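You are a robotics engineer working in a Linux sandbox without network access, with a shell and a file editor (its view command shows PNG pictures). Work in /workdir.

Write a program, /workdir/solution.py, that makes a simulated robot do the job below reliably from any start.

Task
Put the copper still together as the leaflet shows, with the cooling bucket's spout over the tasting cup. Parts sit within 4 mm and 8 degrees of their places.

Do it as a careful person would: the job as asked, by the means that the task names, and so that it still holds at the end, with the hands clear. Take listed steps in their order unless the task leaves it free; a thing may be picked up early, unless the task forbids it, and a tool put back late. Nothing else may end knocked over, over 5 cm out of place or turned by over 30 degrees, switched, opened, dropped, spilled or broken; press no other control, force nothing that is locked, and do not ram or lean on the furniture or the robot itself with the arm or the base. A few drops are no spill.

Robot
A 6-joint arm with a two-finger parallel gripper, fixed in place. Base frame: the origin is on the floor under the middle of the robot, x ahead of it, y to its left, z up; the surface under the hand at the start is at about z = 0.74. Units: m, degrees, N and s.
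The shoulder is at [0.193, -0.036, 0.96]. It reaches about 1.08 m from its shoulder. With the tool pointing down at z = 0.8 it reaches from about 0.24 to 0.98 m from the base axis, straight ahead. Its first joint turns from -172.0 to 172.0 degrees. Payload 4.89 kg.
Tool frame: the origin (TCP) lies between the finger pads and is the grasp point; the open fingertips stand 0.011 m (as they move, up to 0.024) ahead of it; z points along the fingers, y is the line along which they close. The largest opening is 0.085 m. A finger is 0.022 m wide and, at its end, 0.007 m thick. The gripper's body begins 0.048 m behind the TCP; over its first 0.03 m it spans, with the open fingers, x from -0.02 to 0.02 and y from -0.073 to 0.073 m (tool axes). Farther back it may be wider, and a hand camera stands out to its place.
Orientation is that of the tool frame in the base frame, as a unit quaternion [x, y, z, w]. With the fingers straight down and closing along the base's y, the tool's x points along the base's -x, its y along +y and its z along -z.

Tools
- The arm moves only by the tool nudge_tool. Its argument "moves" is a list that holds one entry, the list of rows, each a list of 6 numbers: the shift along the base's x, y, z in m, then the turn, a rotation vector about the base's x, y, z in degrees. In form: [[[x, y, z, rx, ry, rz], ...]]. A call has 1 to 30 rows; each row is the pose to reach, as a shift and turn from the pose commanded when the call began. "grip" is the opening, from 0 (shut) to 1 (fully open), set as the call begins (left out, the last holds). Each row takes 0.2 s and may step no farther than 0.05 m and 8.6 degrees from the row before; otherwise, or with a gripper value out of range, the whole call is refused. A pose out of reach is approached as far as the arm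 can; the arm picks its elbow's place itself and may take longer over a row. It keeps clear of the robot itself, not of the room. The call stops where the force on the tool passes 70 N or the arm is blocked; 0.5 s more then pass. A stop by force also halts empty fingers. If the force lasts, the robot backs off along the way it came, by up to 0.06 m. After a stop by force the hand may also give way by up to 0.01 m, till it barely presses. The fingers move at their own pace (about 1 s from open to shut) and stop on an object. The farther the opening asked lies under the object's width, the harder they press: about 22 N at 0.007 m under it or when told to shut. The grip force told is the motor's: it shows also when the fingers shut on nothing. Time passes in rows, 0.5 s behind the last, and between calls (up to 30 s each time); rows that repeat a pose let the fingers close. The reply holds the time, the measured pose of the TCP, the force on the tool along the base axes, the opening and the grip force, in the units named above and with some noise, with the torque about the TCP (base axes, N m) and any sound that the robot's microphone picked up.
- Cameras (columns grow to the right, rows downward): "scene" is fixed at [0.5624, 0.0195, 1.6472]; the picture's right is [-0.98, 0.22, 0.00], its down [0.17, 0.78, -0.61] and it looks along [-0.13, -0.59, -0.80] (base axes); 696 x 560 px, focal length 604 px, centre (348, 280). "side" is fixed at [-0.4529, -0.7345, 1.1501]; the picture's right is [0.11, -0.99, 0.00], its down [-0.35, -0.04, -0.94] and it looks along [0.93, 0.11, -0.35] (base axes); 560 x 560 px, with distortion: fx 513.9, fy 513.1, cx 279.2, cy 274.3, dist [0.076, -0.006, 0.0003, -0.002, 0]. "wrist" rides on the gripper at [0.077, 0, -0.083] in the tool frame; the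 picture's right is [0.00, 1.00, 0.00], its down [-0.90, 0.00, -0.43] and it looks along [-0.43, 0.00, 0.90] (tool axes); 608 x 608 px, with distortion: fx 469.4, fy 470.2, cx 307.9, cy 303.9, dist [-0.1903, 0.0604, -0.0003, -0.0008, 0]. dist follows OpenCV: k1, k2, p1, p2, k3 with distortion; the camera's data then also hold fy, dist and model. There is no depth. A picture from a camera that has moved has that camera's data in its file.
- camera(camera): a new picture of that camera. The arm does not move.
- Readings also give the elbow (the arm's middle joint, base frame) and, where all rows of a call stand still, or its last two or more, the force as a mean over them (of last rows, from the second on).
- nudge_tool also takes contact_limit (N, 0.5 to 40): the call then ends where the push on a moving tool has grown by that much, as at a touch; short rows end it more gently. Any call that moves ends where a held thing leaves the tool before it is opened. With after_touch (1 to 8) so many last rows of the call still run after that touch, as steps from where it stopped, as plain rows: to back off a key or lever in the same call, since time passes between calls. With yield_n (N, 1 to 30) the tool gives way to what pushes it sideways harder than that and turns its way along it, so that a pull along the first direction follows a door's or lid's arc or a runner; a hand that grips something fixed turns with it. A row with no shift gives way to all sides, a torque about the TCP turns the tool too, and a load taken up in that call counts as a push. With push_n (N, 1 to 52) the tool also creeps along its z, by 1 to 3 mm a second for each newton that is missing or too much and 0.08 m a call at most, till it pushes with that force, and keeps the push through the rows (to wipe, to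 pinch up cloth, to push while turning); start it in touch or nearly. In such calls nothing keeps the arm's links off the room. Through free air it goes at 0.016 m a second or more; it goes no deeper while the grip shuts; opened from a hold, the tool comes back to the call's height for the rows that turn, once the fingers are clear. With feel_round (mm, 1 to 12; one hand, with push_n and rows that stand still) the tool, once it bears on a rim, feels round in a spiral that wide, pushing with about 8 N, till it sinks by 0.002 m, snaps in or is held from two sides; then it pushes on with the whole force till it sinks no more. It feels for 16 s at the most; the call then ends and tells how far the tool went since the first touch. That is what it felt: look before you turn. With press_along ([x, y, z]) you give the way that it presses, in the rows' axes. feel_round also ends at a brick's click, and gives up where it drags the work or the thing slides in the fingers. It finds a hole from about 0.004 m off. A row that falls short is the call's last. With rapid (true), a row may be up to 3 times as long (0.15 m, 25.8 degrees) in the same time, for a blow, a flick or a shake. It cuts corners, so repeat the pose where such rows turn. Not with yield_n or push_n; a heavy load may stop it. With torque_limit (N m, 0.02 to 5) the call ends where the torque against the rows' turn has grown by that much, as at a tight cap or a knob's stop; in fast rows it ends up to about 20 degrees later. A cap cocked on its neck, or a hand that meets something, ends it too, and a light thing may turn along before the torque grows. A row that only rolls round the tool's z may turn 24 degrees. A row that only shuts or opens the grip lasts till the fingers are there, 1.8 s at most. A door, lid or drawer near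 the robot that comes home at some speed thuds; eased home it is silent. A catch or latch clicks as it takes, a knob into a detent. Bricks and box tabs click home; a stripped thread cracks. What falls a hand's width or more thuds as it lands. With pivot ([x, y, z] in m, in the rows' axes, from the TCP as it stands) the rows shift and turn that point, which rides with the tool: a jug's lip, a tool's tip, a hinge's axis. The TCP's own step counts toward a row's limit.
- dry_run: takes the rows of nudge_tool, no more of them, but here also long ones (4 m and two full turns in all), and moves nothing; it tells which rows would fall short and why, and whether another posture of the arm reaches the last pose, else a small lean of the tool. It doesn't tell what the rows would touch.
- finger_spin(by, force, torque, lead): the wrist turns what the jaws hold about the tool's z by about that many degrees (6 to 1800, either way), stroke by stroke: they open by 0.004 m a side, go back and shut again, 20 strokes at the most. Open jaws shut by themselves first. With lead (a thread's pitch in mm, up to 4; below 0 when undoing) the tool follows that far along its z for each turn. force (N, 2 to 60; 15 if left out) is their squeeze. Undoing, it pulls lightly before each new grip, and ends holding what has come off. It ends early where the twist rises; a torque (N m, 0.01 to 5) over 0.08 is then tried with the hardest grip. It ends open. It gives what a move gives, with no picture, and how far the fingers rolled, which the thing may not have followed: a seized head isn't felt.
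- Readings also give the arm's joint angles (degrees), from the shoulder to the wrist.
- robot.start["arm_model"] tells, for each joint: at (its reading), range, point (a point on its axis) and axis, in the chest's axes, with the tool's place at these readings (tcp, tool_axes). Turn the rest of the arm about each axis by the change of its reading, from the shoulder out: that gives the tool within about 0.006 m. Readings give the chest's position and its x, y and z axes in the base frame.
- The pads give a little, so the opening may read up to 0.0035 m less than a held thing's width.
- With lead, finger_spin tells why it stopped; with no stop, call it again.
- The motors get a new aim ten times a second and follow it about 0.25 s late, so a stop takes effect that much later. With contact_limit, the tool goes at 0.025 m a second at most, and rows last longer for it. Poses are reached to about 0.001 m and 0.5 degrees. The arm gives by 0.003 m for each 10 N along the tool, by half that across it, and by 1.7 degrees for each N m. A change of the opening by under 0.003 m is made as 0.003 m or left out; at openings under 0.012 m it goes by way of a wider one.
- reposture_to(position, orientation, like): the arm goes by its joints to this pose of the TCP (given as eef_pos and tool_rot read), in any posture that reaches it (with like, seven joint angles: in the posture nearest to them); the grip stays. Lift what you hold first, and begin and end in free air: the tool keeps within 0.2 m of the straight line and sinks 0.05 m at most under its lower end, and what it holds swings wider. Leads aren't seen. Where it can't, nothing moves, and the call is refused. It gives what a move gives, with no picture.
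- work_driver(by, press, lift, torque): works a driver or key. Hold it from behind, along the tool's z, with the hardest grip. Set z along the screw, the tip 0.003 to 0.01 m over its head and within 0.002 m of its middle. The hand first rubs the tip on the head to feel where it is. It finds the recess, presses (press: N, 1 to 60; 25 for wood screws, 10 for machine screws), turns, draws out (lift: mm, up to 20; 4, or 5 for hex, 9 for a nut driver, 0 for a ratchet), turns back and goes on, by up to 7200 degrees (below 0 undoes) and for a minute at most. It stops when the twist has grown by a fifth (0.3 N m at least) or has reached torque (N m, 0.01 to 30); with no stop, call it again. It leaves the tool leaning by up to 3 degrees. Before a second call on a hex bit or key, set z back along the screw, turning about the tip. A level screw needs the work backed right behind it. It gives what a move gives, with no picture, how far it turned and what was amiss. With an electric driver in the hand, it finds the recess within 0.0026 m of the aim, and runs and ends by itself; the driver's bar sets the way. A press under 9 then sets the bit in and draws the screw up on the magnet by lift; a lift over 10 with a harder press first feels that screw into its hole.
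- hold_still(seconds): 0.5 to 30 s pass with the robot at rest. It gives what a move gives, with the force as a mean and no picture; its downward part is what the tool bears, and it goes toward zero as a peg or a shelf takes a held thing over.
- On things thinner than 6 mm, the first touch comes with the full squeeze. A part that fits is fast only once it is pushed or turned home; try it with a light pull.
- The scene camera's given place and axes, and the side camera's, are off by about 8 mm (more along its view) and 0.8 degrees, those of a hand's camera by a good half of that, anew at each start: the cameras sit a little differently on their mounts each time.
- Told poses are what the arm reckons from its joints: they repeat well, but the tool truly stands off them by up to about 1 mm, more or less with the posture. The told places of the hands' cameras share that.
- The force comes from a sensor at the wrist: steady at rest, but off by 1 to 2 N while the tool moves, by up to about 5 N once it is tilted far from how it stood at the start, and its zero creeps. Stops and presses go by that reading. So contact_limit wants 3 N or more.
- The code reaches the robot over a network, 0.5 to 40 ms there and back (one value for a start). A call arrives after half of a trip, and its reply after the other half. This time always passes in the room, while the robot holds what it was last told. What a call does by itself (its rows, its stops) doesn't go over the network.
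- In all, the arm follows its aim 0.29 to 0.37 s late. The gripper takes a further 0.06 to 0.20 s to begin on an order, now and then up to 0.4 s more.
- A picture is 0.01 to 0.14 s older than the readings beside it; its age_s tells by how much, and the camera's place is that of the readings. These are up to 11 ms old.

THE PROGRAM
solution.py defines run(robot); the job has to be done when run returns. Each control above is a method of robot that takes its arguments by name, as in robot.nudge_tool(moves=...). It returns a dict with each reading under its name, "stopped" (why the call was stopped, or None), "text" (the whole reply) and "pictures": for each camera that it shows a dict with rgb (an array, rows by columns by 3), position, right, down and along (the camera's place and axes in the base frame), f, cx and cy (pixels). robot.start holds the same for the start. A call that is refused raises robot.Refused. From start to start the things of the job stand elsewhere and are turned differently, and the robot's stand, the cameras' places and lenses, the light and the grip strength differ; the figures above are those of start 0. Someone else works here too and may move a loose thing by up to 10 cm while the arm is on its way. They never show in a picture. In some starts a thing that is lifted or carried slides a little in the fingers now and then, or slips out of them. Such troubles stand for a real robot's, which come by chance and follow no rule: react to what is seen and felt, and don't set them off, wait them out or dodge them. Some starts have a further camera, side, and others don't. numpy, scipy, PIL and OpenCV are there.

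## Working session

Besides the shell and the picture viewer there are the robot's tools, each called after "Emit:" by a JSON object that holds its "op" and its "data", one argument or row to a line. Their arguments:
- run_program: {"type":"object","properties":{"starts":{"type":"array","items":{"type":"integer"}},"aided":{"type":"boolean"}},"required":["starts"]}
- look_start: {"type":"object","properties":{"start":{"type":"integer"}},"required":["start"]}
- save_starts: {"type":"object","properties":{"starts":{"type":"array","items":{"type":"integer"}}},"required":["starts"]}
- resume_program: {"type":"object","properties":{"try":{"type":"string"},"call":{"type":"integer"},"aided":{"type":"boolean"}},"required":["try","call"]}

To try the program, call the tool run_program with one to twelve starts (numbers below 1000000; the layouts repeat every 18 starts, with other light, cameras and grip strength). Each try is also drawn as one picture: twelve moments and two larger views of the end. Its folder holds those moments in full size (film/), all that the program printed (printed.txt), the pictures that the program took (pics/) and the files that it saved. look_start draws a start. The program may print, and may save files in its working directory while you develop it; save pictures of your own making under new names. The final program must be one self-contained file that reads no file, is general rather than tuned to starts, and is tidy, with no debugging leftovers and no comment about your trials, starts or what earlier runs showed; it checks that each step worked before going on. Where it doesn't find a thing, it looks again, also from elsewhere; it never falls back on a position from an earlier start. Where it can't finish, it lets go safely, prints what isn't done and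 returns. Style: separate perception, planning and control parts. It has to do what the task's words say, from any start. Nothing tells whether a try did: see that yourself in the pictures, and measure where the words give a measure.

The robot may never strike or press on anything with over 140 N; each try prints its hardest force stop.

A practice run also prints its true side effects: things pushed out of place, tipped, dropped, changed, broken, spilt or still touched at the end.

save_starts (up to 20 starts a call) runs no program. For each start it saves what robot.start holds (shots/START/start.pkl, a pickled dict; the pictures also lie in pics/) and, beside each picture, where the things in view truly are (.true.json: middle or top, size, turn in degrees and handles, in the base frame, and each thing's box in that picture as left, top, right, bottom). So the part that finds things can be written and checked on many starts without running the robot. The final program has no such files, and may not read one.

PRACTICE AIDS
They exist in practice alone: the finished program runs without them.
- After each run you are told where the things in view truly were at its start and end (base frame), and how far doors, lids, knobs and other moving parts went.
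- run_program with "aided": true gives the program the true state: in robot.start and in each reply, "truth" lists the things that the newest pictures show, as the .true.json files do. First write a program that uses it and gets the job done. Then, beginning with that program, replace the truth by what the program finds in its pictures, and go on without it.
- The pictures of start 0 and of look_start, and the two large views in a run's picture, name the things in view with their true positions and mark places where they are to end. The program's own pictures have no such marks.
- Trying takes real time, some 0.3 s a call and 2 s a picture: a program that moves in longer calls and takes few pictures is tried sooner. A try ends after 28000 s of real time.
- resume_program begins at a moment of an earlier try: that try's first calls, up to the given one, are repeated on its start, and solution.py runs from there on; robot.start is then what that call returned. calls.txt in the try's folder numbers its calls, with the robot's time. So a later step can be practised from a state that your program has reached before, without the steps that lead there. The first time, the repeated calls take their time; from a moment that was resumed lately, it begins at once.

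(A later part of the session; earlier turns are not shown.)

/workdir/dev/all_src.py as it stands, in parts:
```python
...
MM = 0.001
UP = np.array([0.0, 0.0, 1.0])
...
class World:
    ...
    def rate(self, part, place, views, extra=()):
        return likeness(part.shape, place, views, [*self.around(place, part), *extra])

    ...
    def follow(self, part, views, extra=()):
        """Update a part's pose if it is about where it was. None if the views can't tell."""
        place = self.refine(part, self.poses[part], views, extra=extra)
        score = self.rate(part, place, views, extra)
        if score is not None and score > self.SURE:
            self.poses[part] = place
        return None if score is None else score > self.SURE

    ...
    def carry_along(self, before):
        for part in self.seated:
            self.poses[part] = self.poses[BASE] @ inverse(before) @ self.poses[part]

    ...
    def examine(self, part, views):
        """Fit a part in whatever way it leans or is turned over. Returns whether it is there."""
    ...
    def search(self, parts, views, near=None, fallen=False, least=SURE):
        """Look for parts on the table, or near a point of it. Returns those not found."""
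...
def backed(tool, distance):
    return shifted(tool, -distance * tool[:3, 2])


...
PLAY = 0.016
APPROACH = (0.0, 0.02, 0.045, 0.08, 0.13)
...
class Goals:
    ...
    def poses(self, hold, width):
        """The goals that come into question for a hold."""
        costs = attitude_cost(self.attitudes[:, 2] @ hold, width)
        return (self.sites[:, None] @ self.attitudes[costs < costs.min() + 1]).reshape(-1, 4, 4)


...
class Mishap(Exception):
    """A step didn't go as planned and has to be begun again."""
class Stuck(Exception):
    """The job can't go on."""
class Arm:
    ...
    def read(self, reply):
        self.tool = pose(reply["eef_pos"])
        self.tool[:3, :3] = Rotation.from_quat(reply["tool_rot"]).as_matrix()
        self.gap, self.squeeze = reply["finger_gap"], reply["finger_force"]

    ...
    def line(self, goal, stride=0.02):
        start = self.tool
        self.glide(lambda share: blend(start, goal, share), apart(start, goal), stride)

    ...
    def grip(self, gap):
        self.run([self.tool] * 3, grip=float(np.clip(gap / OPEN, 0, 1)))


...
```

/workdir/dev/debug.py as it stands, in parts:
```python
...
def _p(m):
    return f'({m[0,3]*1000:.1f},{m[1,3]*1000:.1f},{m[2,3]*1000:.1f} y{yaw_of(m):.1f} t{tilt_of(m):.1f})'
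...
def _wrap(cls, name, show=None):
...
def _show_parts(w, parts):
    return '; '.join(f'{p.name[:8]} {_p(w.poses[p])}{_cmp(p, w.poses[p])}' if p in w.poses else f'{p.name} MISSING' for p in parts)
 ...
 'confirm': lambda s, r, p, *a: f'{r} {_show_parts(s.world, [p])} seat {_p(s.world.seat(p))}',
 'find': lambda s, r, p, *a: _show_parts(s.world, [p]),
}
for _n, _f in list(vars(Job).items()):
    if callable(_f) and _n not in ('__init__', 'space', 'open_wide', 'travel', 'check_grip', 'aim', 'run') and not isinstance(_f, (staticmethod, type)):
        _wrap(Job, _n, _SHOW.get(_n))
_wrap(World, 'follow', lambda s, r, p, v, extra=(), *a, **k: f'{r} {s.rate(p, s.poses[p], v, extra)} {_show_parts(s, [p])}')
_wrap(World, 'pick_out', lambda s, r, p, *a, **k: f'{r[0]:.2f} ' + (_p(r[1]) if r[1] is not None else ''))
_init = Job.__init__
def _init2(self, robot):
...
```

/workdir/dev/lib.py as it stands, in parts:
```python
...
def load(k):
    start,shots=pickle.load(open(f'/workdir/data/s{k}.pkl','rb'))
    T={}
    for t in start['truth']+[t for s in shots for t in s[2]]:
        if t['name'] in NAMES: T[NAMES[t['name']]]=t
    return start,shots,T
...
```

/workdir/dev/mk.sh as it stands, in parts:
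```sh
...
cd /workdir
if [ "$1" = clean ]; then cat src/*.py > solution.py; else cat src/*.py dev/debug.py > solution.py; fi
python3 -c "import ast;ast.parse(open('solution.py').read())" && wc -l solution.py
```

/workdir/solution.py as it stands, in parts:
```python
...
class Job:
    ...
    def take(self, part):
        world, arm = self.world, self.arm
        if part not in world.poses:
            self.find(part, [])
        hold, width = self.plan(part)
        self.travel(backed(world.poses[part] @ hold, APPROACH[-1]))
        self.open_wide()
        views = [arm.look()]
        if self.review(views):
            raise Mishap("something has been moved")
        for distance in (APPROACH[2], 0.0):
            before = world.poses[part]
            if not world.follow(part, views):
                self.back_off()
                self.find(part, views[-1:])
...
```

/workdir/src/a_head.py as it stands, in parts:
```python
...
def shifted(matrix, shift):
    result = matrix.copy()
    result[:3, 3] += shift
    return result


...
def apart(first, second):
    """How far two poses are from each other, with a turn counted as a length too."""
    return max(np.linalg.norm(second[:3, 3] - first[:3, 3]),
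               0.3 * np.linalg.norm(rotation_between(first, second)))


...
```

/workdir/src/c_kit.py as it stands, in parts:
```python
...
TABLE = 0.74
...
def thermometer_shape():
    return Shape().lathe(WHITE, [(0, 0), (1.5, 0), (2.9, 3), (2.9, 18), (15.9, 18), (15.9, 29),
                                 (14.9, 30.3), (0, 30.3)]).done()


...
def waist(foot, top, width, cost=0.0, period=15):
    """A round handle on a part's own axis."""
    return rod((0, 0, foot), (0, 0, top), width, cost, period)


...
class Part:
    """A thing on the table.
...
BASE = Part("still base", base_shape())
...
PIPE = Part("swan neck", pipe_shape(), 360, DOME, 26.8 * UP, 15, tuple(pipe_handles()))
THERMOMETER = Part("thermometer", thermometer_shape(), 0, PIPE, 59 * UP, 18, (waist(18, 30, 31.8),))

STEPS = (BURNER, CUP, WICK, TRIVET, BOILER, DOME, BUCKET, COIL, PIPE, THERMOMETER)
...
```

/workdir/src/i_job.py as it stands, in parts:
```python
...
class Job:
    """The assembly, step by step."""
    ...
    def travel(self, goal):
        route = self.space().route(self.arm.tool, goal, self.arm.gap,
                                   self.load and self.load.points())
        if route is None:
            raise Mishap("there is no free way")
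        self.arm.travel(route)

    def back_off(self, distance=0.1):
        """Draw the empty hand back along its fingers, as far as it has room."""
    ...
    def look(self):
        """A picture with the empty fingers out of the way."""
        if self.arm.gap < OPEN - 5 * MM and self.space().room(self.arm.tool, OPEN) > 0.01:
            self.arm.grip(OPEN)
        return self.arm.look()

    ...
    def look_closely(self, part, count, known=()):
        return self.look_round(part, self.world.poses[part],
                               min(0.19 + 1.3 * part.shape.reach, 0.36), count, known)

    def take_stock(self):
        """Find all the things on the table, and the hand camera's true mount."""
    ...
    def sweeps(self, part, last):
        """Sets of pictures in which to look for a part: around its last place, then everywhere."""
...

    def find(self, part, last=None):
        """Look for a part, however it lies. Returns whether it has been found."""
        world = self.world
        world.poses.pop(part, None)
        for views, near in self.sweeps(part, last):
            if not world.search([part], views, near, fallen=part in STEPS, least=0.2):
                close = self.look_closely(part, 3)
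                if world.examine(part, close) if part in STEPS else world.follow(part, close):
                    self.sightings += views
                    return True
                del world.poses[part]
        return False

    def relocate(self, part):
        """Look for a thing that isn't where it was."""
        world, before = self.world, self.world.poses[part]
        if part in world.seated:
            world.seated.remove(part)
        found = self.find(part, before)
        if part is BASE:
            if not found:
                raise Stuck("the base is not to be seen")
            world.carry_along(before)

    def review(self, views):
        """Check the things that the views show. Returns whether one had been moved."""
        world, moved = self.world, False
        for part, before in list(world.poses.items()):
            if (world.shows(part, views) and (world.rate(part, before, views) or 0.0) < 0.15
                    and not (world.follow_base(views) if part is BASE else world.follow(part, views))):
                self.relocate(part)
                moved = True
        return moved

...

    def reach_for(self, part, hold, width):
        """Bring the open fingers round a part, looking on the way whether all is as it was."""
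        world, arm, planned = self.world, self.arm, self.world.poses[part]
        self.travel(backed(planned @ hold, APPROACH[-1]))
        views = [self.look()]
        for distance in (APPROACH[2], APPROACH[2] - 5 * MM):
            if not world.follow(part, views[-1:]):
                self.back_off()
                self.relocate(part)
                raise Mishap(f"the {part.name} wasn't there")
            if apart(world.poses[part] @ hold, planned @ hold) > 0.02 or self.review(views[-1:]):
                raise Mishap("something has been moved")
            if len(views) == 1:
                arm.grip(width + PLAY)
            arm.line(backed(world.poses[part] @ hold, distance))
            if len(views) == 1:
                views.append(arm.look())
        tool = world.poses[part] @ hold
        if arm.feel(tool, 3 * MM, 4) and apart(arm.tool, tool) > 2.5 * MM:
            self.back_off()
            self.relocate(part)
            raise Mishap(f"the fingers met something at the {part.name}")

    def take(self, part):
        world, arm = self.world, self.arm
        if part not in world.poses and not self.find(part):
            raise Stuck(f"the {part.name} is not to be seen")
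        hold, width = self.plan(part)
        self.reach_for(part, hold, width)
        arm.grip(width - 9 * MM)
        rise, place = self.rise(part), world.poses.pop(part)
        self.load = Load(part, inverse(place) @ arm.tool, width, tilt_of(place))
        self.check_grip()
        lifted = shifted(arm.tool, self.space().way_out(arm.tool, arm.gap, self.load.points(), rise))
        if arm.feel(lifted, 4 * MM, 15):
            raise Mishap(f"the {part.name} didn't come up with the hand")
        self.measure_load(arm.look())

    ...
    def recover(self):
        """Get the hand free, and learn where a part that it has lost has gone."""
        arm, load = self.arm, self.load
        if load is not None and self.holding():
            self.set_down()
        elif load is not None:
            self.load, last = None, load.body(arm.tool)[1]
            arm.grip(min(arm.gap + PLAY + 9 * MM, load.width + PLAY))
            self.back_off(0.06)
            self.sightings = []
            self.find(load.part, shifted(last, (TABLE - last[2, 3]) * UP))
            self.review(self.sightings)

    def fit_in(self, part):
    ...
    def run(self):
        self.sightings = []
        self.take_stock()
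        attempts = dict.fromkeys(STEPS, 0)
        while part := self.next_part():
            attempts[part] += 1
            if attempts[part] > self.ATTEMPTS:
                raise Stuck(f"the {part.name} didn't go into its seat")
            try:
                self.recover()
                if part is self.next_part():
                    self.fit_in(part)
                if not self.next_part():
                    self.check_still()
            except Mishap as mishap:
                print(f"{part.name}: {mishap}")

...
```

```bash
cd /workdir && python3 - <<'EOF'
import re
s=open('src/i_job.py').read()
old=s[s.index('    def find(self, part, last=None):'):s.index('    def review(self, views):')]
new='''    def find(self, part, last=None):
        """Look for a part, however it lies, till it is found. Returns the pictures of the search."""
        world, taken = self.world, []
        world.poses.pop(part, None)
        for taken, near in self.sweeps(part, last):
            if not world.search([part], taken, near, fallen=part in STEPS, least=0.2):
                close = self.look_closely(part, 3)
                if world.examine(part, close) if part in STEPS else world.follow(part, close):
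                    break
                del world.poses[part]
        return taken

    def relocate(self, part):
        """Look for a thing that isn't where it was."""
        world, before = self.world, self.world.poses[part]
        if part in world.seated:
            world.seated.remove(part)
        self.find(part, before)
        if part is BASE:
            if BASE not in world.poses:
                raise Stuck("the base is not to be seen")
            world.carry_along(before)

'''
s=s.replace(old,new)
old=s[s.index('    def reach_for(self, part, hold, width):'):s.index('        tool = world.poses[part] @ hold\n        if arm.feel')]
new='''    def watch(self, part, hold, view):
        """Check that a part which the hand nears, and the things around it, are where they were."""
        world, planned = self.world, self.world.poses[part] @ hold
        if not world.follow(part, [view]):
            self.back_off()
            self.relocate(part)
            raise Mishap(f"the {part.name} wasn't there")
        if apart(world.poses[part] @ hold, planned) > 0.02 or self.review([view]):
            raise Mishap("something has been moved")

    def reach_for(self, part, hold, width):
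        """Bring the open fingers round a part, looking at it on the way."""
        world, arm = self.world, self.arm
        self.travel(backed(world.poses[part] @ hold, APPROACH[-1]))
        self.watch(part, hold, self.look())
        arm.grip(width + PLAY)
        arm.line(backed(world.poses[part] @ hold, APPROACH[2]))
        self.watch(part, hold, arm.look())
        arm.line(backed(world.poses[part] @ hold, APPROACH[2] - 5 * MM))
'''
s=s.replace(old,new)
s=s.replace('''        if part not in world.poses and not self.find(part):
            raise Stuck(f"the {part.name} is not to be seen")
''','''        if part not in world.poses:
            self.find(part)
        if part not in world.poses:
            raise Stuck(f"the {part.name} is not to be seen")
''')
s=s.replace('''            self.sightings = []
            self.find(load.part, shifted(last, (TABLE - last[2, 3]) * UP))
            self.review(self.sightings)
''','''            self.review(self.find(load.part, shifted(last, (TABLE - last[2, 3]) * UP)))
''')
s=s.replace('''        self.sightings = []
        self.take_stock()''','''        self.take_stock()''')
open('src/i_job.py','w').write(s)
s=open('src/c_kit.py').read()
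s=s.replace('''THERMOMETER = Part("thermometer", thermometer_shape(), 0, PIPE, 59 * UP, 18, (waist(18, 30, 31.8),))''','''THERMOMETER = Part("thermometer", thermometer_shape(), 0, PIPE, 59 * UP, 18,
                   (waist(18, 30, 31.8), waist(3, 17, 5.8, 3)))''')
open('src/c_kit.py','w').write(s)
s=open('dev/debug.py').read()
s=s.replace("('__init__', 'space', 'open_wide', 'travel', 'check_grip', 'aim', 'run')","('__init__', 'space', 'travel', 'check_grip', 'aim', 'run', 'holding', 'look', 'next_part', 'seat_goals', 'table_goals', 'rise', 'sweeps', 'look_round', 'back_off')")
s=s.replace(""" 'find': lambda s, r, p, *a: _show_parts(s.world, [p]),
""",""" 'find': lambda s, r, p, *a: _show_parts(s.world, [p]),
 'plan': lambda s, r, p, *a: f'w{r[1]*1000:.0f} tool {_p(s.world.poses[p] @ r[0])} part {_p(s.world.poses[p])}',
 'choose_goal': lambda s, r, *a: 'None' if r is None else f'part {_p(r)} tool {_p(r @ s.load.hold)}',
 'seat': lambda s, r: f'{r}',
""")
s=s.replace("_init = Job.__init__","""_wrap(World, 'examine', lambda s, r, p, v: f'{r} {s.rate(p, s.poses[p], v)} {_show_parts(s, [p])}')
_init = Job.__init__""")
open('dev/debug.py','w').write(s)
EOF
cat dev/lg.sh; cat dev/lib.py; cat dev/dropcollect.py; dev/mk.sh; timeout 550 python3 dev/t6.py rests 18 thermometer
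```

```text
#!/bin/sh
# lg.sh RUN [pattern]: the log without plain moves
d=$(ls -d /workdir/runs/$1* | tail -1)
grep -v "nudge.*{} ->.*[0-9] $" $d/log.txt | grep -v "{'grip'" | grep -v "^\S* \S* \S* \(measure_load\|review\|back_off\|release\|look_round.*\|plan.*\) *$" | sed -e 's/stopped in row \([0-9]*\): the force on the tool changed.*/TOUCH row \1/' -e 's/\(0\.[0-9][0-9]\)[0-9]\{6,\}/\1/g' | cut -c1-${W:-220}
import os;os.environ['OMP_NUM_THREADS']=os.environ['OPENBLAS_NUM_THREADS']='1'
import glob,pickle,json,sys,time
_src=''.join(open(f).read() for f in sorted(glob.glob('/workdir/src/*.py')))
exec(compile(_src,'/workdir/dev/all_src.py','exec'));open('/workdir/dev/all_src.py','w').write(_src)
def overlay(view,bodies,centre=None,half=None,out=500,draw=True,others=(),flip=True):
    if centre is None:
        px=view.project(apply(bodies[0][1],bodies[0][0].cloud));lo,hi=px.min(0),px.max(0);centre=(lo+hi)/2
        half=half or min(320,(hi-lo).max()/2*1.12+4)
    s=out/(2*half);M=np.array([[s,0,out/2-s*centre[0]],[0,s,out/2-s*centre[1]]])
    if flip: M=np.array([[-s,0,out/2+s*centre[0]],[0,-s,out/2+s*centre[1]]])
    im=cv2.warpAffine((255*(view.rgb[:,:,::-1]/255.)**0.75).astype(np.uint8),M,(out,out),flags=cv2.INTER_CUBIC)
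    for sh,pl in bodies if draw else []:
        c=Contour(view,sh,pl,[b for b in [*bodies,*others] if b[0] is not sh])
        if len(c):
            for p in c.lines(pl)[1]@M[:,:2].T+M[:,2]: cv2.circle(im,tuple((p*16).round().astype(int)),12,(0,255,0),-1,cv2.LINE_AA,4)
    return im
def grid(ims,n,path):
    ims=list(ims)
    while len(ims)%n: ims.append(np.zeros_like(ims[0]))
    cv2.imwrite(path,np.vstack([np.hstack(ims[i:i+n]) for i in range(0,len(ims),n)]))
def ortho(view,place,lo,hi,z=None,scale=4,step=10):
    """plane z (mm) of the part frame, or the xz plane when z is None"""
    a=np.arange(lo[0],hi[0],1/scale);b=np.arange(hi[1],lo[1],-1/scale);A,B=np.meshgrid(a,b)
    P=np.stack([A,B,A*0+z],-1) if z is not None else np.stack([A,A*0,B],-1)
    im=cv2.remap((255*(view.rgb[:,:,::-1]/255.)**0.7).astype(np.uint8),view.project(apply(place,P*MM)).astype(np.float32),None,cv2.INTER_CUBIC);o=im.copy()
    for x in range(int(np.ceil(lo[0]/step))*step,int(hi[0]),step):
        u=int(round((x-lo[0])*scale));cv2.line(o,(u,0),(u,len(b)),(255,255,0),1);cv2.putText(im,str(x),(u+1,10),0,0.35,(255,255,255));cv2.putText(o,str(x),(u+1,10),0,0.35,(255,255,255))
    for y in range(int(np.ceil(lo[1]/step))*step,int(hi[1]),step):
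        v=int(round((hi[1]-y)*scale));cv2.line(o,(0,v),(len(a),v),(255,255,0),1);cv2.putText(im,str(y),(0,v-2),0,0.35,(255,255,255));cv2.putText(o,str(y),(0,v-2),0,0.35,(255,255,255))
    return cv2.addWeighted(im,0.75,o,0.25,0)
def truth_pose(t):
    off={'cooling bucket':(0,0.016,0),'iron trivet':(0,0,0),'swan neck pipe':(0,0,0)}.get(t['name'],(0,0,0))
    return pose((*t['centre'][:2],t['foot_top_z'][0]),t['yaw'])@pose(off)
NAMES={'still base':'base','spirit burner':'burner','wick holder':'wick','tasting cup':'cup','iron trivet':'trivet','copper boiler':'boiler','copper dome':'dome','cooling bucket':'bucket','copper coil':'coil','swan neck pipe':'pipe','thermometer':'thermometer','pipe stand':'stand','leaflet':'leaflet'}
def truth_pose(t):
    n=NAMES[t['name']]
    off={'bucket':(0,0.016,0),'trivet':(0,-0.0034,0),'pipe':(-0.072,0,0),'stand':(-0.1176,0,0),'leaflet':(0,-0.095,0)}.get(n,(0,0,0))
    return pose((*t['centre'][:2],t['foot_top_z'][0]),t['yaw'])@pose(off)
def load(k):
    start,shots=pickle.load(open(f'/workdir/data/s{k}.pkl','rb'))
    T={}
    for t in start['truth']+[t for s in shots for t in s[2]]:
        if t['name'] in NAMES: T[NAMES[t['name']]]=t
    return start,shots,T
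PARTS=dict(base=BASE,stand=STAND,leaflet=LEAFLET,burner=BURNER,cup=CUP,wick=WICK,trivet=TRIVET,boiler=BOILER,dome=DOME,bucket=BUCKET,coil=COIL,pipe=PIPE,thermometer=THERMOMETER)
SHORT={v:k for k,v in PARTS.items()}
BYNAME={p.name:p for p in PARTS.values()}
class Run:
    """Run('runs/008_start0'): .view(i) .state(i) (first state logged after picture i) .world(i)"""
    def __init__(s,d):
        s.d=d if '/' in d else sorted(glob.glob(f'/workdir/runs/{d}*'))[-1]
        s.pics,s.states,s.start=pickle.load(open(s.d+'/dbg.pkl','rb'));s.cam=Camera();s.V={}
        s.files=sorted(f for f in glob.glob(s.d+'/pics/*_wrist.png') if not os.path.basename(f).startswith('000'))
        s.files.sort(key=lambda f:int(os.path.basename(f).split('_')[0]))
        for i in range(0,min(16,len(s.pics))): s.view(i)
        if s.states: s.cam.mount=s.states[-1][5]
    def view(s,i):
        if i not in s.V:
            n,p,gap,tr=s.pics[i];p=dict(p);p['rgb']=cv2.imread(s.files[i])[:,:,::-1];s.V[i]=View(p,s.cam,gap)
        return s.V[i]
    def state(s,i,name=None,last=False):
        c=[x for x in s.states if x[1]==i+1 and name in(None,x[2])] or [x for x in s.states if x[1]<=i+1][-1:]
        return c[-1 if last else 0]
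    def world(s,i,**k):
        w=World();w.poses={BYNAME[n]:m for n,m in s.state(i,**k)[3].items()};return w
    def truth(s,i): return {NAMES[t['name']]:t for t in s.pics[i][3] or [] if t['name'] in NAMES}
    def show(s,i,out=608,**k):
        st=s.state(i,**k);v=s.view(i);b=s.world(i,**k).bodies()
        if st[4]: b.append((BYNAME[st[4][0]].shape,v.tool@inverse(st[4][1])))
        im=overlay(v,b,(304,304),304,out);cv2.putText(im,str(i),(4,16),0,0.6,(255,255,255),2);return im

def _collect(self):
    self.take_stock(); w, arm = self.world, self.arm; rec = []
    order = [THERMOMETER, WICK, PIPE, CUP, DOME, COIL, BURNER, BUCKET, TRIVET, BOILER]
    for part in order:
        try:
            for _ in range(3):
                try:
                    if part not in w.poses or tilt_of(w.poses[part]) > 10: raise Stuck('not upright')
                    self.take(part); break
                except Mishap as m:
                    self.recover()
            if self.load is None: continue
            try: arm.line(shifted(arm.tool, 0.065 * UP))
            except Mishap: pass
            load = self.load; self.load = None
            last = load.body(arm.tool)[1]; last = shifted(last, (TABLE - last[2, 3]) * UP)
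            arm.grip(load.width + 0.008); arm.line(shifted(arm.tool, 0.06 * UP))
            w.poses[part] = last; n0 = len(_PICS)
            far = self.look_round(part, last, 0.4, 3)
            del w.poses[part]; known = {p.name: m.copy() for p, m in w.poses.items()}
            w.search([part], far, square(apply(last, part.shape.middle), 0.2), fallen=True, least=0.3)
            t = _TRUTH[part]; c = np.array(t['centre'])
            if c[2] > 0.7:
                at = pose(c - part.shape.middle); had = w.poses.get(part)
                if had is None: w.poses[part] = at
                self.look_round(part, at, 0.17 + 1.5 * part.shape.reach, 3)
                if had is None: del w.poses[part]
            rec.append((part.name, n0, len(_PICS), last, known, dict(_TRUTH[part])))
        except (Stuck, Mishap) as e:
            _log('skip', part.name, e)
    pickle.dump(rec, open('drops.pkl', 'wb'))
Job.run = _collect
def _plan(self, part):
    w = self.world
    plan = self.space(part).plan_move(part, w.poses[part], w.poses[part] @ copies(part.period))
    if plan is None: raise Stuck('no way')
    return plan[:2]
Job.plan = _plan
2140 solution.py
18 thermometer R0.80  [180] w6 40>50 r8/5 1s [90] w32 41>50 r12/23 1s OK
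18 thermometer R0.84  [51] w32 1>50 r10/22 1s OK
18 thermometer R0.83  [90] w32 12>49 r4/15 3s [51] w32 31>20 r16/23 1s OK
```

```bash
cd /workdir && (timeout 3000 python3 dev/t6.py rests 19 > dev/rests19.txt 2>&1 &) ; echo started
```

```text
started
```

Emit:
{"op": "run_program", "data": {
  "starts": [3,7],
  "aided": true
}}

```text
start 3: the program ran to its end; ended at 1067 s after 454 calls; force stops 0; side effects: none; picture: runs/013_start3/film.png
truly, at the start (base frame, m): still base middle [0.609, -0.377, 0.79], turned -64.0 degrees; spirit burner middle [0.8, -0.013, 0.754], turned 80.0 degrees; wick holder middle [0.467, -0.455, 0.754], turned 153.0 degrees; tasting cup middle [0.235, -0.683, 0.76], turned 27.0 degrees; iron trivet middle [0.713, -0.165, 0.775], turned 31.0 degrees; copper boiler middle [0.869, -0.486, 0.79], turned 114.0 degrees; copper dome middle [0.992, -0.372, 0.778], turned -71.0 degrees; cooling bucket middle [0.341, -0.253, 0.782], turned -111.0 degrees; copper coil middle [0.431, -0.53, 0.792], turned 34.0 degrees; swan neck pipe middle [0.515, -0.609, 0.792], turned -134.0 degrees; thermometer middle [0.403, -0.609, 0.755], turned -31.0 degrees; pipe stand middle [0.484, -0.642, 0.769], turned -134.0 degrees
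truly, at the end (base frame, m): still base middle [0.609, -0.377, 0.79], turned -64.0 degrees; spirit burner middle [0.591, -0.313, 0.774], turned 80.0 degrees; wick holder middle [0.591, -0.313, 0.792], turned 164.0 degrees; tasting cup middle [0.603, -0.469, 0.78], turned 132.0 degrees; iron trivet middle [0.587, -0.312, 0.795], turned 56.0 degrees; copper boiler middle [0.591, -0.316, 0.872], turned 114.0 degrees; copper dome middle [0.59, -0.315, 0.946], turned -19.0 degrees; cooling bucket middle [0.642, -0.45, 0.875], turned -64.0 degrees; copper coil middle [0.656, -0.444, 0.896], turned 25.0 degrees; swan neck pipe middle [0.623, -0.378, 0.975], turned -63.0 degrees; thermometer middle [0.591, -0.313, 1.009], turned -24.0 degrees
truly, parts that move: sixth red game bead slides from 0 (shut) to 228 (open) mm: 0 at the start, 0 to 0 on the way, 0 at the end; fifth cream game bead slides from 0 (shut) to 228 (open) mm: 0 at the start, 0 to 0 on the way, 0 at the end; fifth red game bead slides from 0 (shut) to 228 (open) mm: 0 at the start, 0 to 0 on the way, 0 at the end
dome: stopped in row 4: the held thing left the tool; the commanded pose is now the measured one
cooling bucket: stopped in row 8: the held thing left the tool; the commanded pose is now the measured one
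The still is assembled.

start 7: the program ran to its end; ended at 44 s after 24 calls; force stops 0; side effects: none; picture: runs/013_start7/film.png
truly, at the start (base frame, m): still base middle [0.463, -0.281, 0.79], turned -167.0 degrees; spirit burner middle [0.866, -0.196, 0.754], turned 133.0 degrees; wick holder middle [0.294, -0.816, 0.754], turned -115.0 degrees; tasting cup middle [0.315, -0.601, 0.76], turned 152.0 degrees; iron trivet middle [0.684, -0.162, 0.775], turned -134.0 degrees; copper boiler middle [0.77, -0.447, 0.79], turned -16.0 degrees; copper dome middle [0.647, 0.02, 0.778], turned 67.0 degrees; cooling bucket middle [0.398, -0.531, 0.782], turned -100.0 degrees; copper coil middle [0.23, -0.526, 0.792], turned -115.0 degrees; swan neck pipe middle [0.501, -0.595, 0.792], turned -140.0 degrees; thermometer middle [0.299, -0.497, 0.755], turned 135.0 degrees
truly, at the end (base frame, m): still base middle [0.463, -0.281, 0.79], turned -167.0 degrees; spirit burner middle [0.866, -0.196, 0.754], turned 133.0 degrees; wick holder middle [0.294, -0.816, 0.754], turned -115.0 degrees; tasting cup middle [0.315, -0.601, 0.76], turned 152.0 degrees; iron trivet middle [0.684, -0.162, 0.775], turned -134.0 degrees; copper boiler middle [0.77, -0.447, 0.79], turned -16.0 degrees; copper dome middle [0.647, 0.02, 0.778], turned 67.0 degrees; cooling bucket middle [0.398, -0.531, 0.782], turned -100.0 degrees; copper coil middle [0.23, -0.526, 0.792], turned -115.0 degrees; swan neck pipe middle [0.501, -0.595, 0.792], turned -140.0 degrees; thermometer middle [0.299, -0.497, 0.755], turned 135.0 degrees
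Stopped: the arm fell short.
Stopped: the arm fell short.
Not in place: spirit burner, tasting cup, wick holder, trivet, boiler, dome, cooling bucket, coil, swan neck, thermometer.
```

```bash
cd /workdir && tail -12 runs/013_start7/log.txt | cut -c1-400; cat dev/rests19.txt; W=200 dev/lg.sh 013_start3 | grep -v "cam [0-9]\|follow\|watch\|nudge" | sed -n 1,200p
```

```text
[18 t31 c1]    cam 8
[19 t35 c2]     nudge 14 [-222.0, -57.1, 0.0, -0.1, 0.1, -16.2] {} -> [0.1473, -0.7947, 1.1097] F [0.5, -0.3, -0.4] M [0.05, 0.07, 0.01] g 0.0853 0.0 
[20 t35 c2]    cam 9
[21 t38 c2]     nudge 13 [-29.6, 217.4, -0.1, -0.0, 0.3, -0.6] {} -> [0.1174, -0.5781, 1.1094] F [0.7, 0.1, 1.0] M [0.0, 0.1, 0.0] g 0.0853 0.1 
[22 t38 c2]    cam 10
[23 t41 c2]     nudge 14 [-219.6, 20.8, 0.7, -0.2, -0.2, -22.0] {} -> [-0.0513, -0.5692, 1.1099] F [0.7, 0.0, 1.3] M [0.02, 0.09, 0.0] g 0.0853 0.0  out of reach, approached as far as the arm can: row 10 (row 10: the arm would meet the robot's body; short by 0.023 m and 2.0 degrees)
[23 t41 c2] survey raised Mishap('the arm fell short')
[23 t41 c2] take_stock raised Mishap('the arm fell short')
[23 t41 c2] stand_clear 
[24 t44 c2]     nudge 13 [141.1, 210.4, 0.1, -0.0, 0.0, 15.6] {} -> [0.0439, -0.4408, 1.1106] F [-0.2, -0.1, -0.5] M [0.01, -0.04, 0.0] g 0.0853 0.0  out of reach, approached as far as the arm can: row 8 (row 8: the arm would meet the robot's body; short by 0.03 m and 2.0 degrees)
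[24 t44 c2] stand_clear raised Mishap('the arm fell short')
[24 t44 c2] END
19 burner R0.93  [180] w42 40>50 r13/13 1s [90] w42 41>50 r9/11 1s OK
19 burner R0.92  [90] w42 40>50 r13/15 2s OK
19 cup R0.81  [85] w38 19>70 r5/6 1s [0] w38 10>10 r27/15 1s OK
19 cup R0.83  [180] w34 40>55 r18/9 1s [85] w38 45>40 r16/26 0s OK
19 wick R0.89  [90] w22 15>19 r6/14 1s [62] w22 22>40 r9/12 2s [0] w22 0>0 r23/9 4s OK
19 wick R0.88  [135] w22 35>39 r8/7 1s [62] w22 32>30 r10/11 3s [0] w22 0>0 r23/9 4s OK
19 wick R0.78  [62] w22 12>50 r11/16 2s [0] w22 0>0 r23/9 4s OK
19 wick R0.81  [180] w22 40>50 r7/7 0s [90] w22 50>40 r7/10 1s [0] w22 0>0 r23/9 4s OK
19 trivet R0.73  [180] w8 50>59 r27/30 1s [71] w4 39>40 r30/28 1s OK
19 trivet R0.63  [71] w4 46>30 r30/26 1s OK
19 boiler R0.95  [121] w49 46>80 r12/30 0s OK
19 boiler R0.97  [180] STUCK 0s
19 dome R0.58  [79] w20 29>50 r25/30 0s OK
19 dome R0.77  [116] w20 56>60 r7/30 1s OK
19 dome R0.78  [180] w57 50>51 r16/17 0s [79] w20 29>50 r25/30 0s OK
19 bucket R0.57  [90] w57 40>50 r22/30 5s [0] w57 0>0 r30/28 0s OK
19 bucket R0.72  [90] w57 55>40 r5/30 1s OK
19 bucket R0.69  [90] w57 50>40 r18/30 0s OK
19 bucket R0.59  [180] w57 50>47 r10/11 1s [90] w57 40>50 r22/30 3s [0] w57 0>0 r30/28 0s OK
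19 coil R0.92  [83] w20 43>40 r22/14 1s OK
19 coil R0.99  [83] w40 32>32 r13/13 3s [83] w20 34>50 r21/14 0s OK
19 coil R0.95  [83] w20 35>50 r17/14 1s OK
19 coil R0.95  [180] w40 50>47 r30/19 1s [83] w20 43>40 r24/13 0s OK
19 pipe R0.85  [90] w11 9>88 r7/30 R2! 3s OK
19 pipe R0.81  [90] w11 1>1 r11/11 2s [90] w11 1>1 r11/11 1s [90] w11 1>1 r11/11 1s [90] w11 1>1 r11/11 1s [90] w11 1>1 r11/11 1s LOOP
19 thermometer R0.77  [180] w6 50>41 r23/8 1s [90] w32 21>70 r13/18 1s OK
19 thermometer R0.79  [51] w32 21>30 r17/18 1s OK
19 thermometer R0.74  [90] w32 21>70 r16/18 1s OK
[0 t0 c1] take_stock 
[0 t0 c1] survey  
[35 t70 c11] pick_out still base    => 0.67 (608.9,-377.5,740.0 y-63.6 t0.0)
[35 t70 c19] pick_out leaflet    => 0.67 (571.8,-673.9,740.0 y-134.4 t0.0)
[35 t70 c23] pick_out pipe stand    => 0.85 (565.0,-556.6,740.0 y-133.7 t0.0)
[35 t70 c31] pick_out boiler    => 0.88 (868.6,-485.1,740.0 y-4.5 t0.0)
[35 t70 c31] pick_out cooling bucket    => 0.88 (355.3,-258.1,740.0 y-110.7 t0.0)
[35 t70 c32] pick_out swan neck    => 0.94 (565.3,-556.8,752.0 y-133.9 t0.0)
[35 t70 c33] pick_out trivet    => 0.80 (715.1,-167.5,740.0 y31.0 t0.0)
[35 t70 c33] pick_out coil    => 0.88 (431.6,-529.6,740.0 y34.5 t0.0)
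[35 t70 c34] pick_out dome    => 0.95 (991.1,-371.3,740.0 y-3.9 t0.0)
[35 t70 c35] pick_out spirit burner    => 0.97 (800.2,-13.1,740.0 y1.8 t0.0)
[35 t70 c39] pick_out tasting cup    => 0.64 (235.0,-682.6,740.0 y10.7 t0.0)
[35 t70 c40] pick_out thermometer    => 0.77 (402.8,-608.2,740.0 y3.2 t0.0)
[35 t70 c40] pick_out wick holder    => 0.90 (467.0,-454.8,740.0 y-14.8 t0.0)
[47 t135 c44] take_stock  => (77.6,0.2,-91.2 y90.3 t25.2)
  still ba (608.7,-376.9,740.0 y-63.8 t0.0) err[-0.0, 0.3, -0.0] truth(y-64.0 t0 z[0.74, 0.84])
  leaflet (571.8,-673.9,740.0 y-134.4 t0.0) err[3.9, -3.6, -0.2] truth(y-135.0 t0 z[0.74, 1.005])
  pipe sta (565.0,-556.6,740.0 y-133.7 t0.0) err[-0.3, 0.4, 0.5] truth(y-134.0 t0 z[0.74, 0.799])
  boiler (868.6,-485.1,740.0 y-4.5 t0.0) err[-0.4, 0.9, 0.1] truth(y114.0 t0 z[0.74, 0.84])
  cooling  (355.3,-258.1,740.0 y-110.7 t0.0) err[-0.6, 0.6, 0.5] truth(y-111.0 t0 z[0.74, 0.825])
  swan nec (565.3,-556.8,752.0 y-133.9 t0.0) err[0.9, 1.1, 0.0] truth(y-134.0 t0 z[0.752, 0.833])
  trivet (715.1,-167.5,740.0 y31.0 t0.0) err[0.1, 0.7, -0.0] truth(y31.0 t0 z[0.74, 0.81])
  coil (431.6,-529.6,740.0 y34.5 t0.0) err[0.6, 0.4, 0.6] truth(y34.0 t0 z[0.74, 0.845])
  dome (991.1,-371.3,740.0 y-3.9 t0.0) err[-0.9, 0.7, 0.0] truth(y-71.0 t0 z[0.74, 0.816])
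  spirit b (800.2,-13.1,740.0 y1.8 t0.0) err[0.2, -0.1, 0.0] truth(y80.0 t0 z[0.74, 0.768])
  tasting  (235.0,-682.6,740.0 y10.7 t0.0) err[-0.0, 0.4, 0.2] truth(y27.0 t0 z[0.74, 0.78])
  thermome (402.8,-608.2,740.0 y3.2 t0.0) err[-0.2, 0.8, 0.1] truth(y-31.0 t0 z[0.74, 0.77])
  wick hol (467.0,-454.8,740.0 y-14.8 t0.0) err[-0.0, 0.2, 0.5] truth(y153.0 t0 z[0.74, 0.769])
[47 t135 c44] recover 
[47 t135 c44] fit_in spirit burner
[47 t135 c44] take spirit burner
[47 t135 c45] reach_for spirit burner  
[58 t165 c46] measure_load  => 0.88 hold (0.3,-0.1,33.8 y165.0 t179.0) part (799.5,-13.1,781.1 y2.0 t0.9) err[-0.3, 0.8, 1.1] truth(y80.0 t0 z[0.78, 0.808])
[58 t165 c46] seat 
[58 t165 c46] choose_goal 
[58 t165 c46] choose_goal  => part (590.8,-313.2,760.0 y-3.8 t0.0) tool (591.1,-313.4,793.8 y161.1 t179.0)
[62 t174 c46] measure_load  => 0.84 hold (0.4,-0.2,33.6 y165.0 t179.0) part (590.6,-312.7,796.2 y-4.0 t0.3) err[-0.4, 0.3, 1.2] truth(y78.0 t1 z[0.795, 0.824])
[64 t176 c47] measure_load  => 0.85 hold (0.4,-0.2,33.6 y165.0 t179.0) part (590.8,-313.7,774.4 y-4.0 t0.1) err[-0.2, 0.3, 1.4] truth(y78.0 t1 z[0.773, 0.802])
[65 t177 c47] lower 
[68 t181 c47] measure_load  => 0.83 hold (0.4,-0.2,33.6 y164.9 t179.0) part (591.1,-312.6,761.2 y-4.0 t0.2) err[0.1, 0.4, 1.2] truth(y79.0 t1 z[0.76, 0.789])
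[70 t185 c47] seat  => True
[70 t185 c47] confirm spirit burner
[72 t187 c47] look_closely spirit burner  
[75 t196 c48] confirm spirit burner => True spirit b (591.6,-313.1,760.0 y-63.8 t0.0) err[0.6, -0.1, -0.0] truth(y80.0 t0 z[0.76, 0.788]) seat (590.8,-313.4,760.0 y-63.8 t0.0)
[75 t196 c48] recover 
[75 t196 c48] fit_in tasting cup
[75 t196 c48] take tasting cup
[75 t196 c49] reach_for tasting cup  
[86 t222 c50] measure_load  => 0.30 hold (0.0,4.8,40.2 y90.0 t179.7) part (235.2,-683.8,780.3 y10.8 t0.5) err[0.3, -0.5, 0.5] truth(y27.0 t0 z[0.78, 0.82])
[86 t222 c50] seat 
[86 t222 c50] choose_goal 
[86 t222 c50] choose_goal  => part (602.8,-469.2,760.0 y116.2 t0.0) tool (598.5,-471.3,800.2 y-153.8 t179.7)
[90 t232 c50] measure_load  => 0.73 hold (0.1,4.4,39.8 y90.0 t179.6) part (603.2,-468.6,796.2 y116.1 t0.1) err[0.3, 0.4, 0.4] truth(y132.0 t1 z[0.795, 0.836])
[92 t234 c51] measure_load  => 0.70 hold (0.1,4.5,39.9 y90.0 t179.7) part (602.3,-469.1,774.0 y116.1 t0.2) err[0.4, 0.0, 0.2] truth(y132.0 t1 z[0.773, 0.814])
[93 t236 c51] lower 
[96 t240 c51] measure_load  => 0.72 hold (0.1,4.5,39.9 y90.0 t179.8) part (602.7,-468.9,760.5 y116.1 t0.4) err[-0.5, -0.2, 0.8] truth(y132.0 t0 z[0.76, 0.8])
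[98 t244 c51] seat  => True
[98 t244 c51] confirm tasting cup
[100 t246 c51] look_closely tasting cup  
[103 t254 c52] confirm tasting cup => True tasting  (602.7,-469.1,760.0 y-63.8 t0.0) err[-0.3, -0.1, 0.2] truth(y132.0 t0 z[0.76, 0.8]) seat (602.8,-469.2,760.0 y-63.8 t0.0)
[103 t254 c52] recover 
[103 t254 c52] fit_in wick holder
[103 t254 c52] take wick holder
[103 t254 c58] reach_for wick holder  
[113 t280 c59] measure_load  => 0.88 hold (0.0,-0.6,37.0 y120.1 t179.1) part (466.8,-454.7,779.7 y-14.7 t0.8) err[0.0, 0.2, 0.2] truth(y153.0 t1 z[0.779, 0.809])
[113 t280 c59] seat 
[113 t280 c59] choose_goal 
[113 t280 c59] choose_goal  => part (591.1,-313.3,777.7 y-3.8 t0.0) tool (591.1,-313.9,814.7 y116.3 t179.1)
[117 t287 c59] measure_load  => 0.80 hold (0.2,-0.7,36.8 y120.1 t179.3) part (591.8,-312.8,817.9 y-3.9 t0.4) err[-0.3, 0.2, 0.4] truth(y164.0 t1 z[0.817, 0.847])
[119 t289 c60] measure_load  => 0.74 hold (0.1,-0.7,36.8 y120.1 t179.1) part (590.3,-313.1,795.8 y-3.8 t0.4) err[0.4, -0.1, 0.2] truth(y164.0 t1 z[0.795, 0.824])
[120 t291 c60] lower 
[123 t295 c61] measure_load  => 0.53 hold (0.0,-0.6,36.9 y120.1 t179.1) part (591.1,-313.0,778.3 y-3.8 t0.1) err[0.0, 0.0, -0.2] truth(y164.0 t0 z[0.778, 0.807])
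[125 t300 c61] seat  => True
[125 t300 c61] confirm wick holder
[127 t302 c61] look_closely wick holder  
[130 t313 c62] confirm wick holder => True wick hol (590.9,-313.1,777.7 y-63.9 t0.0) err[-0.1, -0.1, 0.2] truth(y164.0 t0 z[0.778, 0.807]) seat (591.2,-313.2,777.7 y-63.9 t0.0)
[130 t313 c62] recover 
[130 t313 c62] fit_in trivet
[130 t313 c62] take trivet
[130 t313 c62] reach_for trivet  
[141 t340 c63] measure_load  => 0.86 hold (-44.9,-0.1,72.8 y90.5 t179.9) part (714.8,-168.7,778.9 y30.8 t0.4) err[-0.2, -0.2, -0.0] truth(y31.0 t1 z[0.779, 0.85])
[141 t340 c63] seat 
[141 t340 c63] choose_goal 
[141 t340 c63] choose_goal  => part (590.9,-313.3,760.0 y56.1 t0.0) tool (566.0,-350.6,832.8 y146.6 t179.9)
[145 t347 c63] measure_load  => 0.83 hold (-44.9,-0.1,72.8 y90.5 t179.8) part (592.1,-312.8,799.2 y56.3 t0.1) err[0.9, 0.5, -0.8] truth(y56.0 t0 z[0.799, 0.87])
[147 t349 c64] measure_load  => 0.86 hold (-44.9,-0.1,72.9 y90.5 t179.9) part (590.9,-313.2,777.0 y56.3 t0.1) err[0.8, 0.1, 0.0] truth(y56.0 t0 z[0.777, 0.848])
[148 t350 c64] lower 
[151 t355 c64] measure_load  => 0.86 hold (-45.0,-0.0,73.2 y90.7 t179.6) part (590.8,-313.3,759.7 y56.1 t0.4) err[0.4, -0.2, -0.2] truth(y56.0 t0 z[0.76, 0.83])
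[153 t359 c64] seat  => True
[153 t359 c64] confirm trivet
[155 t362 c64] look_closely trivet  
[157 t368 c65] confirm trivet => True trivet (589.7,-313.5,760.0 y-63.6 t0.0) err[-0.4, -0.3, -0.0] truth(y56.0 t0 z[0.76, 0.83]) seat (590.7,-313.3,760.0 y-63.8 t0.0)
[157 t368 c65] recover 
[157 t368 c65] fit_in boiler
[157 t368 c65] take boiler
[157 t368 c66] reach_for boiler  
[167 t389 c66] measure_load  => 0.92 hold (-1.9,1.2,100.5 y150.2 t169.8) part (869.9,-484.7,779.8 y-4.5 t0.1) err[-0.1, 0.2, -0.1] truth(y114.0 t0 z[0.78, 0.88])
[167 t389 c66] seat 
[167 t389 c66] choose_goal 
[167 t389 c66] choose_goal  => part (590.3,-313.4,822.0 y-3.8 t0.0) tool (588.5,-312.1,922.5 y146.4 t169.8)
[171 t397 c67] measure_load  => 0.81 hold (-1.9,1.3,100.6 y150.4 t169.8) part (591.3,-313.9,859.6 y-3.6 t0.2) err[0.2, 0.1, 0.7] truth(y115.0 t0 z[0.859, 0.96])
[173 t399 c67] measure_load  => 0.82 hold (-1.9,1.3,100.5 y150.3 t169.8) part (590.0,-315.7,838.3 y-3.6 t0.4) err[0.3, 0.4, 0.4] truth(y115.0 t0 z[0.838, 0.939])
[174 t401 c67] lower 
[177 t405 c68] measure_load  => 0.82 hold (-2.0,1.3,100.5 y150.5 t169.2) part (590.6,-316.0,822.3 y-3.8 t0.3) err[-0.2, -0.1, 0.4] truth(y115.0 t0 z[0.822, 0.923])
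[179 t409 c68] seat  => True
[179 t409 c68] confirm boiler
[181 t411 c68] look_closely boiler  
[184 t422 c69] confirm boiler => True boiler (590.9,-316.0,822.0 y-63.9 t0.0) err[-0.1, -0.0, 0.1] truth(y114.0 t0 z[0.822, 0.922]) seat (591.1,-315.9,822.0 y-63.9 t0.0)
[184 t422 c69] recover 
[184 t422 c69] fit_in dome
[184 t422 c69] take dome
[184 t422 c69] reach_for dome  
[196 t452 c69] measure_load  => 0.72 hold (-8.0,2.3,83.9 y164.6 t149.4) part (991.7,-370.6,779.9 y-3.5 t0.5) err[0.0, 0.4, -0.1] truth(y-70.0 t0 z[0.779, 0.856])
[196 t452 c69] seat 
[196 t452 c69] choose_goal 
[196 t452 c69] choose_goal  => part (591.0,-315.2,908.2 y-18.9 t0.0) tool (584.2,-310.5,992.1 y145.6 t149.4)
[197 t453 c70] seat raised Mishap('stopped in row 4: the held thing left the tool; the commanded pose is now the measured one')
[197 t453 c70] fit_in raised Mishap('stopped in row 4: the held thing left the tool; the commanded pose is now the measured one')
[197 t453 c70] recover 
[199 t457 c70] find dome 
[206 t472 c73] pick_out dome    => 0.83 (977.8,-402.7,761.9 y117.8 t78.8)
[206 t472 c73] look_closely dome 
[212 t487 c75] examine dome  => True 0.87 dome (977.0,-401.4,764.1 y-3.5 t81.6) err[4.0, 2.1, -0.3] truth(y-34.0 t81 z[0.724, 0.815])
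[212 t487 c75] find dome  => dome (977.0,-401.4,764.1 y-3.5 t81.6) err[4.0, 2.1, -0.3] truth(y-34.0 t81 z[0.724, 0.815])
[212 t487 c75] fit_in dome
[212 t487 c75] take dome
[212 t487 c75] reach_for dome  
[223 t511 c75] measure_load  => 0.81 hold (7.8,8.2,80.8 y44.3 t119.4) part (978.1,-400.1,803.1 y-3.8 t81.8) err[4.3, 1.2, -1.4] truth(y-35.0 t79 z[0.763, 0.856])
[223 t511 c75] seat 
[223 t511 c75] choose_goal 
[223 t511 c75] choose_goal  => part (591.0,-315.2,908.2 y86.1 t0.0) tool (583.4,-306.9,989.0 y130.3 t119.4)
[227 t522 c76] measure_load  => 0.42 hold (7.7,8.1,80.8 y44.7 t119.4) part (591.3,-314.9,952.7 y86.1 t0.2) err[0.3, 0.0, 0.7] truth(y-19.0 t3 z[0.95, 1.03])
[229 t524 c77] measure_load  => 0.37 hold (7.7,8.1,80.8 y44.8 t119.4) part (591.5,-315.0,930.7 y86.0 t0.3) err[0.4, -0.2, 0.7] truth(y-19.0 t3 z[0.928, 1.008])
[230 t526 c77] lower 
[233 t530 c77] measure_load  => 0.71 hold (7.8,7.9,80.9 y45.3 t119.8) part (591.3,-315.6,909.7 y86.0 t0.8) err[1.0, -0.4, 0.7] truth(y-19.0 t3 z[0.907, 0.987])
[235 t535 c77] seat  => True
[235 t535 c77] confirm dome
[237 t537 c77] look_closely dome  
[240 t545 c78] confirm dome => True dome (590.6,-314.9,908.2 y-63.9 t0.0) err[0.6, 0.1, 0.2] truth(y-19.0 t0 z[0.908, 0.984]) seat (591.0,-315.6,908.2 y-63.9 t0.0)
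[240 t545 c78] recover 
[240 t545 c78] fit_in cooling bucket
[240 t545 c78] take cooling bucket
[240 t545 c80] reach_for cooling bucket  
[250 t566 c80] measure_load  => 0.95 hold (1.4,0.3,67.8 y-163.9 t179.8) part (355.1,-257.7,783.1 y-111.4 t0.3) err[0.4, 1.2, 2.6] truth(y-111.0 t0 z[0.78, 0.865])
[250 t566 c80] seat 
[250 t566 c80] choose_goal 
[250 t566 c80] choose_goal  => part (655.2,-443.6,833.0 y-63.9 t0.0) tool (656.1,-444.8,900.8 y132.2 t179.8)
[252 t571 c81] seat raised Mishap('stopped in row 8: the held thing left the tool; the commanded pose is now the measured one')
[252 t571 c81] fit_in raised Mishap('stopped in row 8: the held thing left the tool; the commanded pose is now the measured one')
[252 t571 c81] recover 
[254 t574 c81] find cooling bucket 
[264 t605 c84] pick_out cooling bucket    => 0.88 (415.7,-143.5,768.5 y-113.5 t90.0)
[264 t605 c84] look_closely cooling bucket 
[274 t644 c87] examine cooling bucket  => True 0.93 cooling  (415.3,-143.6,770.1 y-112.8 t90.2) err[-0.8, -1.2, 8.0] truth(y-113.0 t90 z[0.716, 0.808])
[274 t644 c87] find cooling bucket  => cooling  (415.3,-143.6,770.1 y-112.8 t90.2) err[-0.8, -1.2, 8.0] truth(y-113.0 t90 z[0.716, 0.808])
[274 t644 c87] fit_in cooling bucket
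[274 t644 c87] take cooling bucket
[274 t644 c89] reach_for cooling bucket  
[285 t672 c89] measure_load  => 0.65 hold (-4.5,2.6,69.9 y149.6 t80.1) part (415.2,-143.7,809.4 y-113.8 t89.7) err[-0.6, -1.2, 7.6] truth(y-114.0 t90 z[0.756, 0.848])
[285 t672 c89] seat 
[285 t672 c89] choose_goal 
[285 t672 c89] choose_goal  => None
[285 t672 c89] seat  => False
[285 t672 c89] set_down 
[285 t672 c89] choose_goal 
[285 t672 c89] choose_goal  => None
[285 t672 c89] choose_goal 
[285 t672 c90] choose_goal  => part (628.0,-89.0,768.5 y-116.5 t90.0) tool (565.4,-58.0,773.7 y154.1 t169.5)
[289 t680 c90] measure_load  => 0.81 hold (-4.2,2.4,69.7 y149.9 t80.0) part (628.4,-88.7,794.1 y-116.2 t90.1) err[-0.1, -1.4, 8.0] truth(y-116.0 t90 z[0.74, 0.832])
[290 t682 c90] lower 
[294 t689 c90] look_closely cooling bucket 
[301 t708 c92] examine cooling bucket  => True 0.94 cooling  (628.0,-88.2,769.6 y-115.7 t90.2) err[-0.5, -0.9, 7.5] truth(y-116.0 t90 z[0.716, 0.808])
[301 t708 c92] recover 
[301 t708 c92] fit_in cooling bucket
[301 t708 c92] take cooling bucket
[301 t708 c96] reach_for cooling bucket  
[312 t735 c97] measure_load  => 0.61 hold (-10.0,2.8,72.9 y-13.7 t130.5) part (630.9,-89.8,808.6 y-116.7 t89.8) err[2.7, -2.4, 7.7] truth(y-117.0 t90 z[0.755, 0.848])
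[312 t735 c97] seat 
[312 t735 c97] choose_goal 
[312 t735 c97] choose_goal  => None
[312 t735 c97] seat  => False
[312 t735 c97] set_down 
[312 t735 c97] choose_goal 
[312 t735 c97] choose_goal  => part (620.0,-70.0,740.0 y165.0 t0.0) tool (628.9,-75.2,812.9 y151.3 t130.5)
[317 t749 c97] measure_load  => 0.91 hold (-9.2,2.2,68.1 y-11.8 t130.2) part (620.8,-70.2,770.0 y163.3 t0.3) err[1.4, -0.8, 1.5] truth(y166.0 t0 z[0.769, 0.854])
[318 t750 c97] lower 
[322 t758 c97] look_closely cooling bucket 
[329 t778 c99] examine cooling bucket  => True 0.95 cooling  (618.4,-69.7,741.3 y167.2 t0.2) err[0.1, -0.2, 1.8] truth(y167.0 t0 z[0.74, 0.825])
[329 t778 c99] recover 
[329 t778 c99] fit_in cooling bucket
[329 t778 c99] take cooling bucket
[329 t778 c100] reach_for cooling bucket  
[339 t799 c100] measure_load  => 0.97 hold (0.2,0.7,69.8 y-104.9 t179.7) part (619.2,-68.6,781.1 y167.1 t0.3) err[0.8, 0.9, 1.6] truth(y167.0 t0 z[0.779, 0.864])
[339 t799 c100] seat 
[339 t799 c100] choose_goal 
[339 t799 c100] choose_goal  => part (655.2,-443.6,833.0 y-63.9 t0.0) tool (655.9,-443.5,902.8 y-168.8 t179.7)
[344 t813 c101] measure_load  => 0.75 hold (0.1,0.4,69.6 y-104.7 t179.9) part (655.5,-443.8,869.8 y-63.7 t0.3) err[-0.7, 0.2, 2.3] truth(y-63.0 t0 z[0.868, 0.953])
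[346 t815 c101] measure_load  => 0.72 hold (0.1,0.5,69.3 y-104.6 t179.8) part (655.4,-443.9,848.7 y-64.2 t0.2) err[-0.9, 0.4, 2.2] truth(y-64.0 t0 z[0.846, 0.932])
[347 t817 c101] lower 
```

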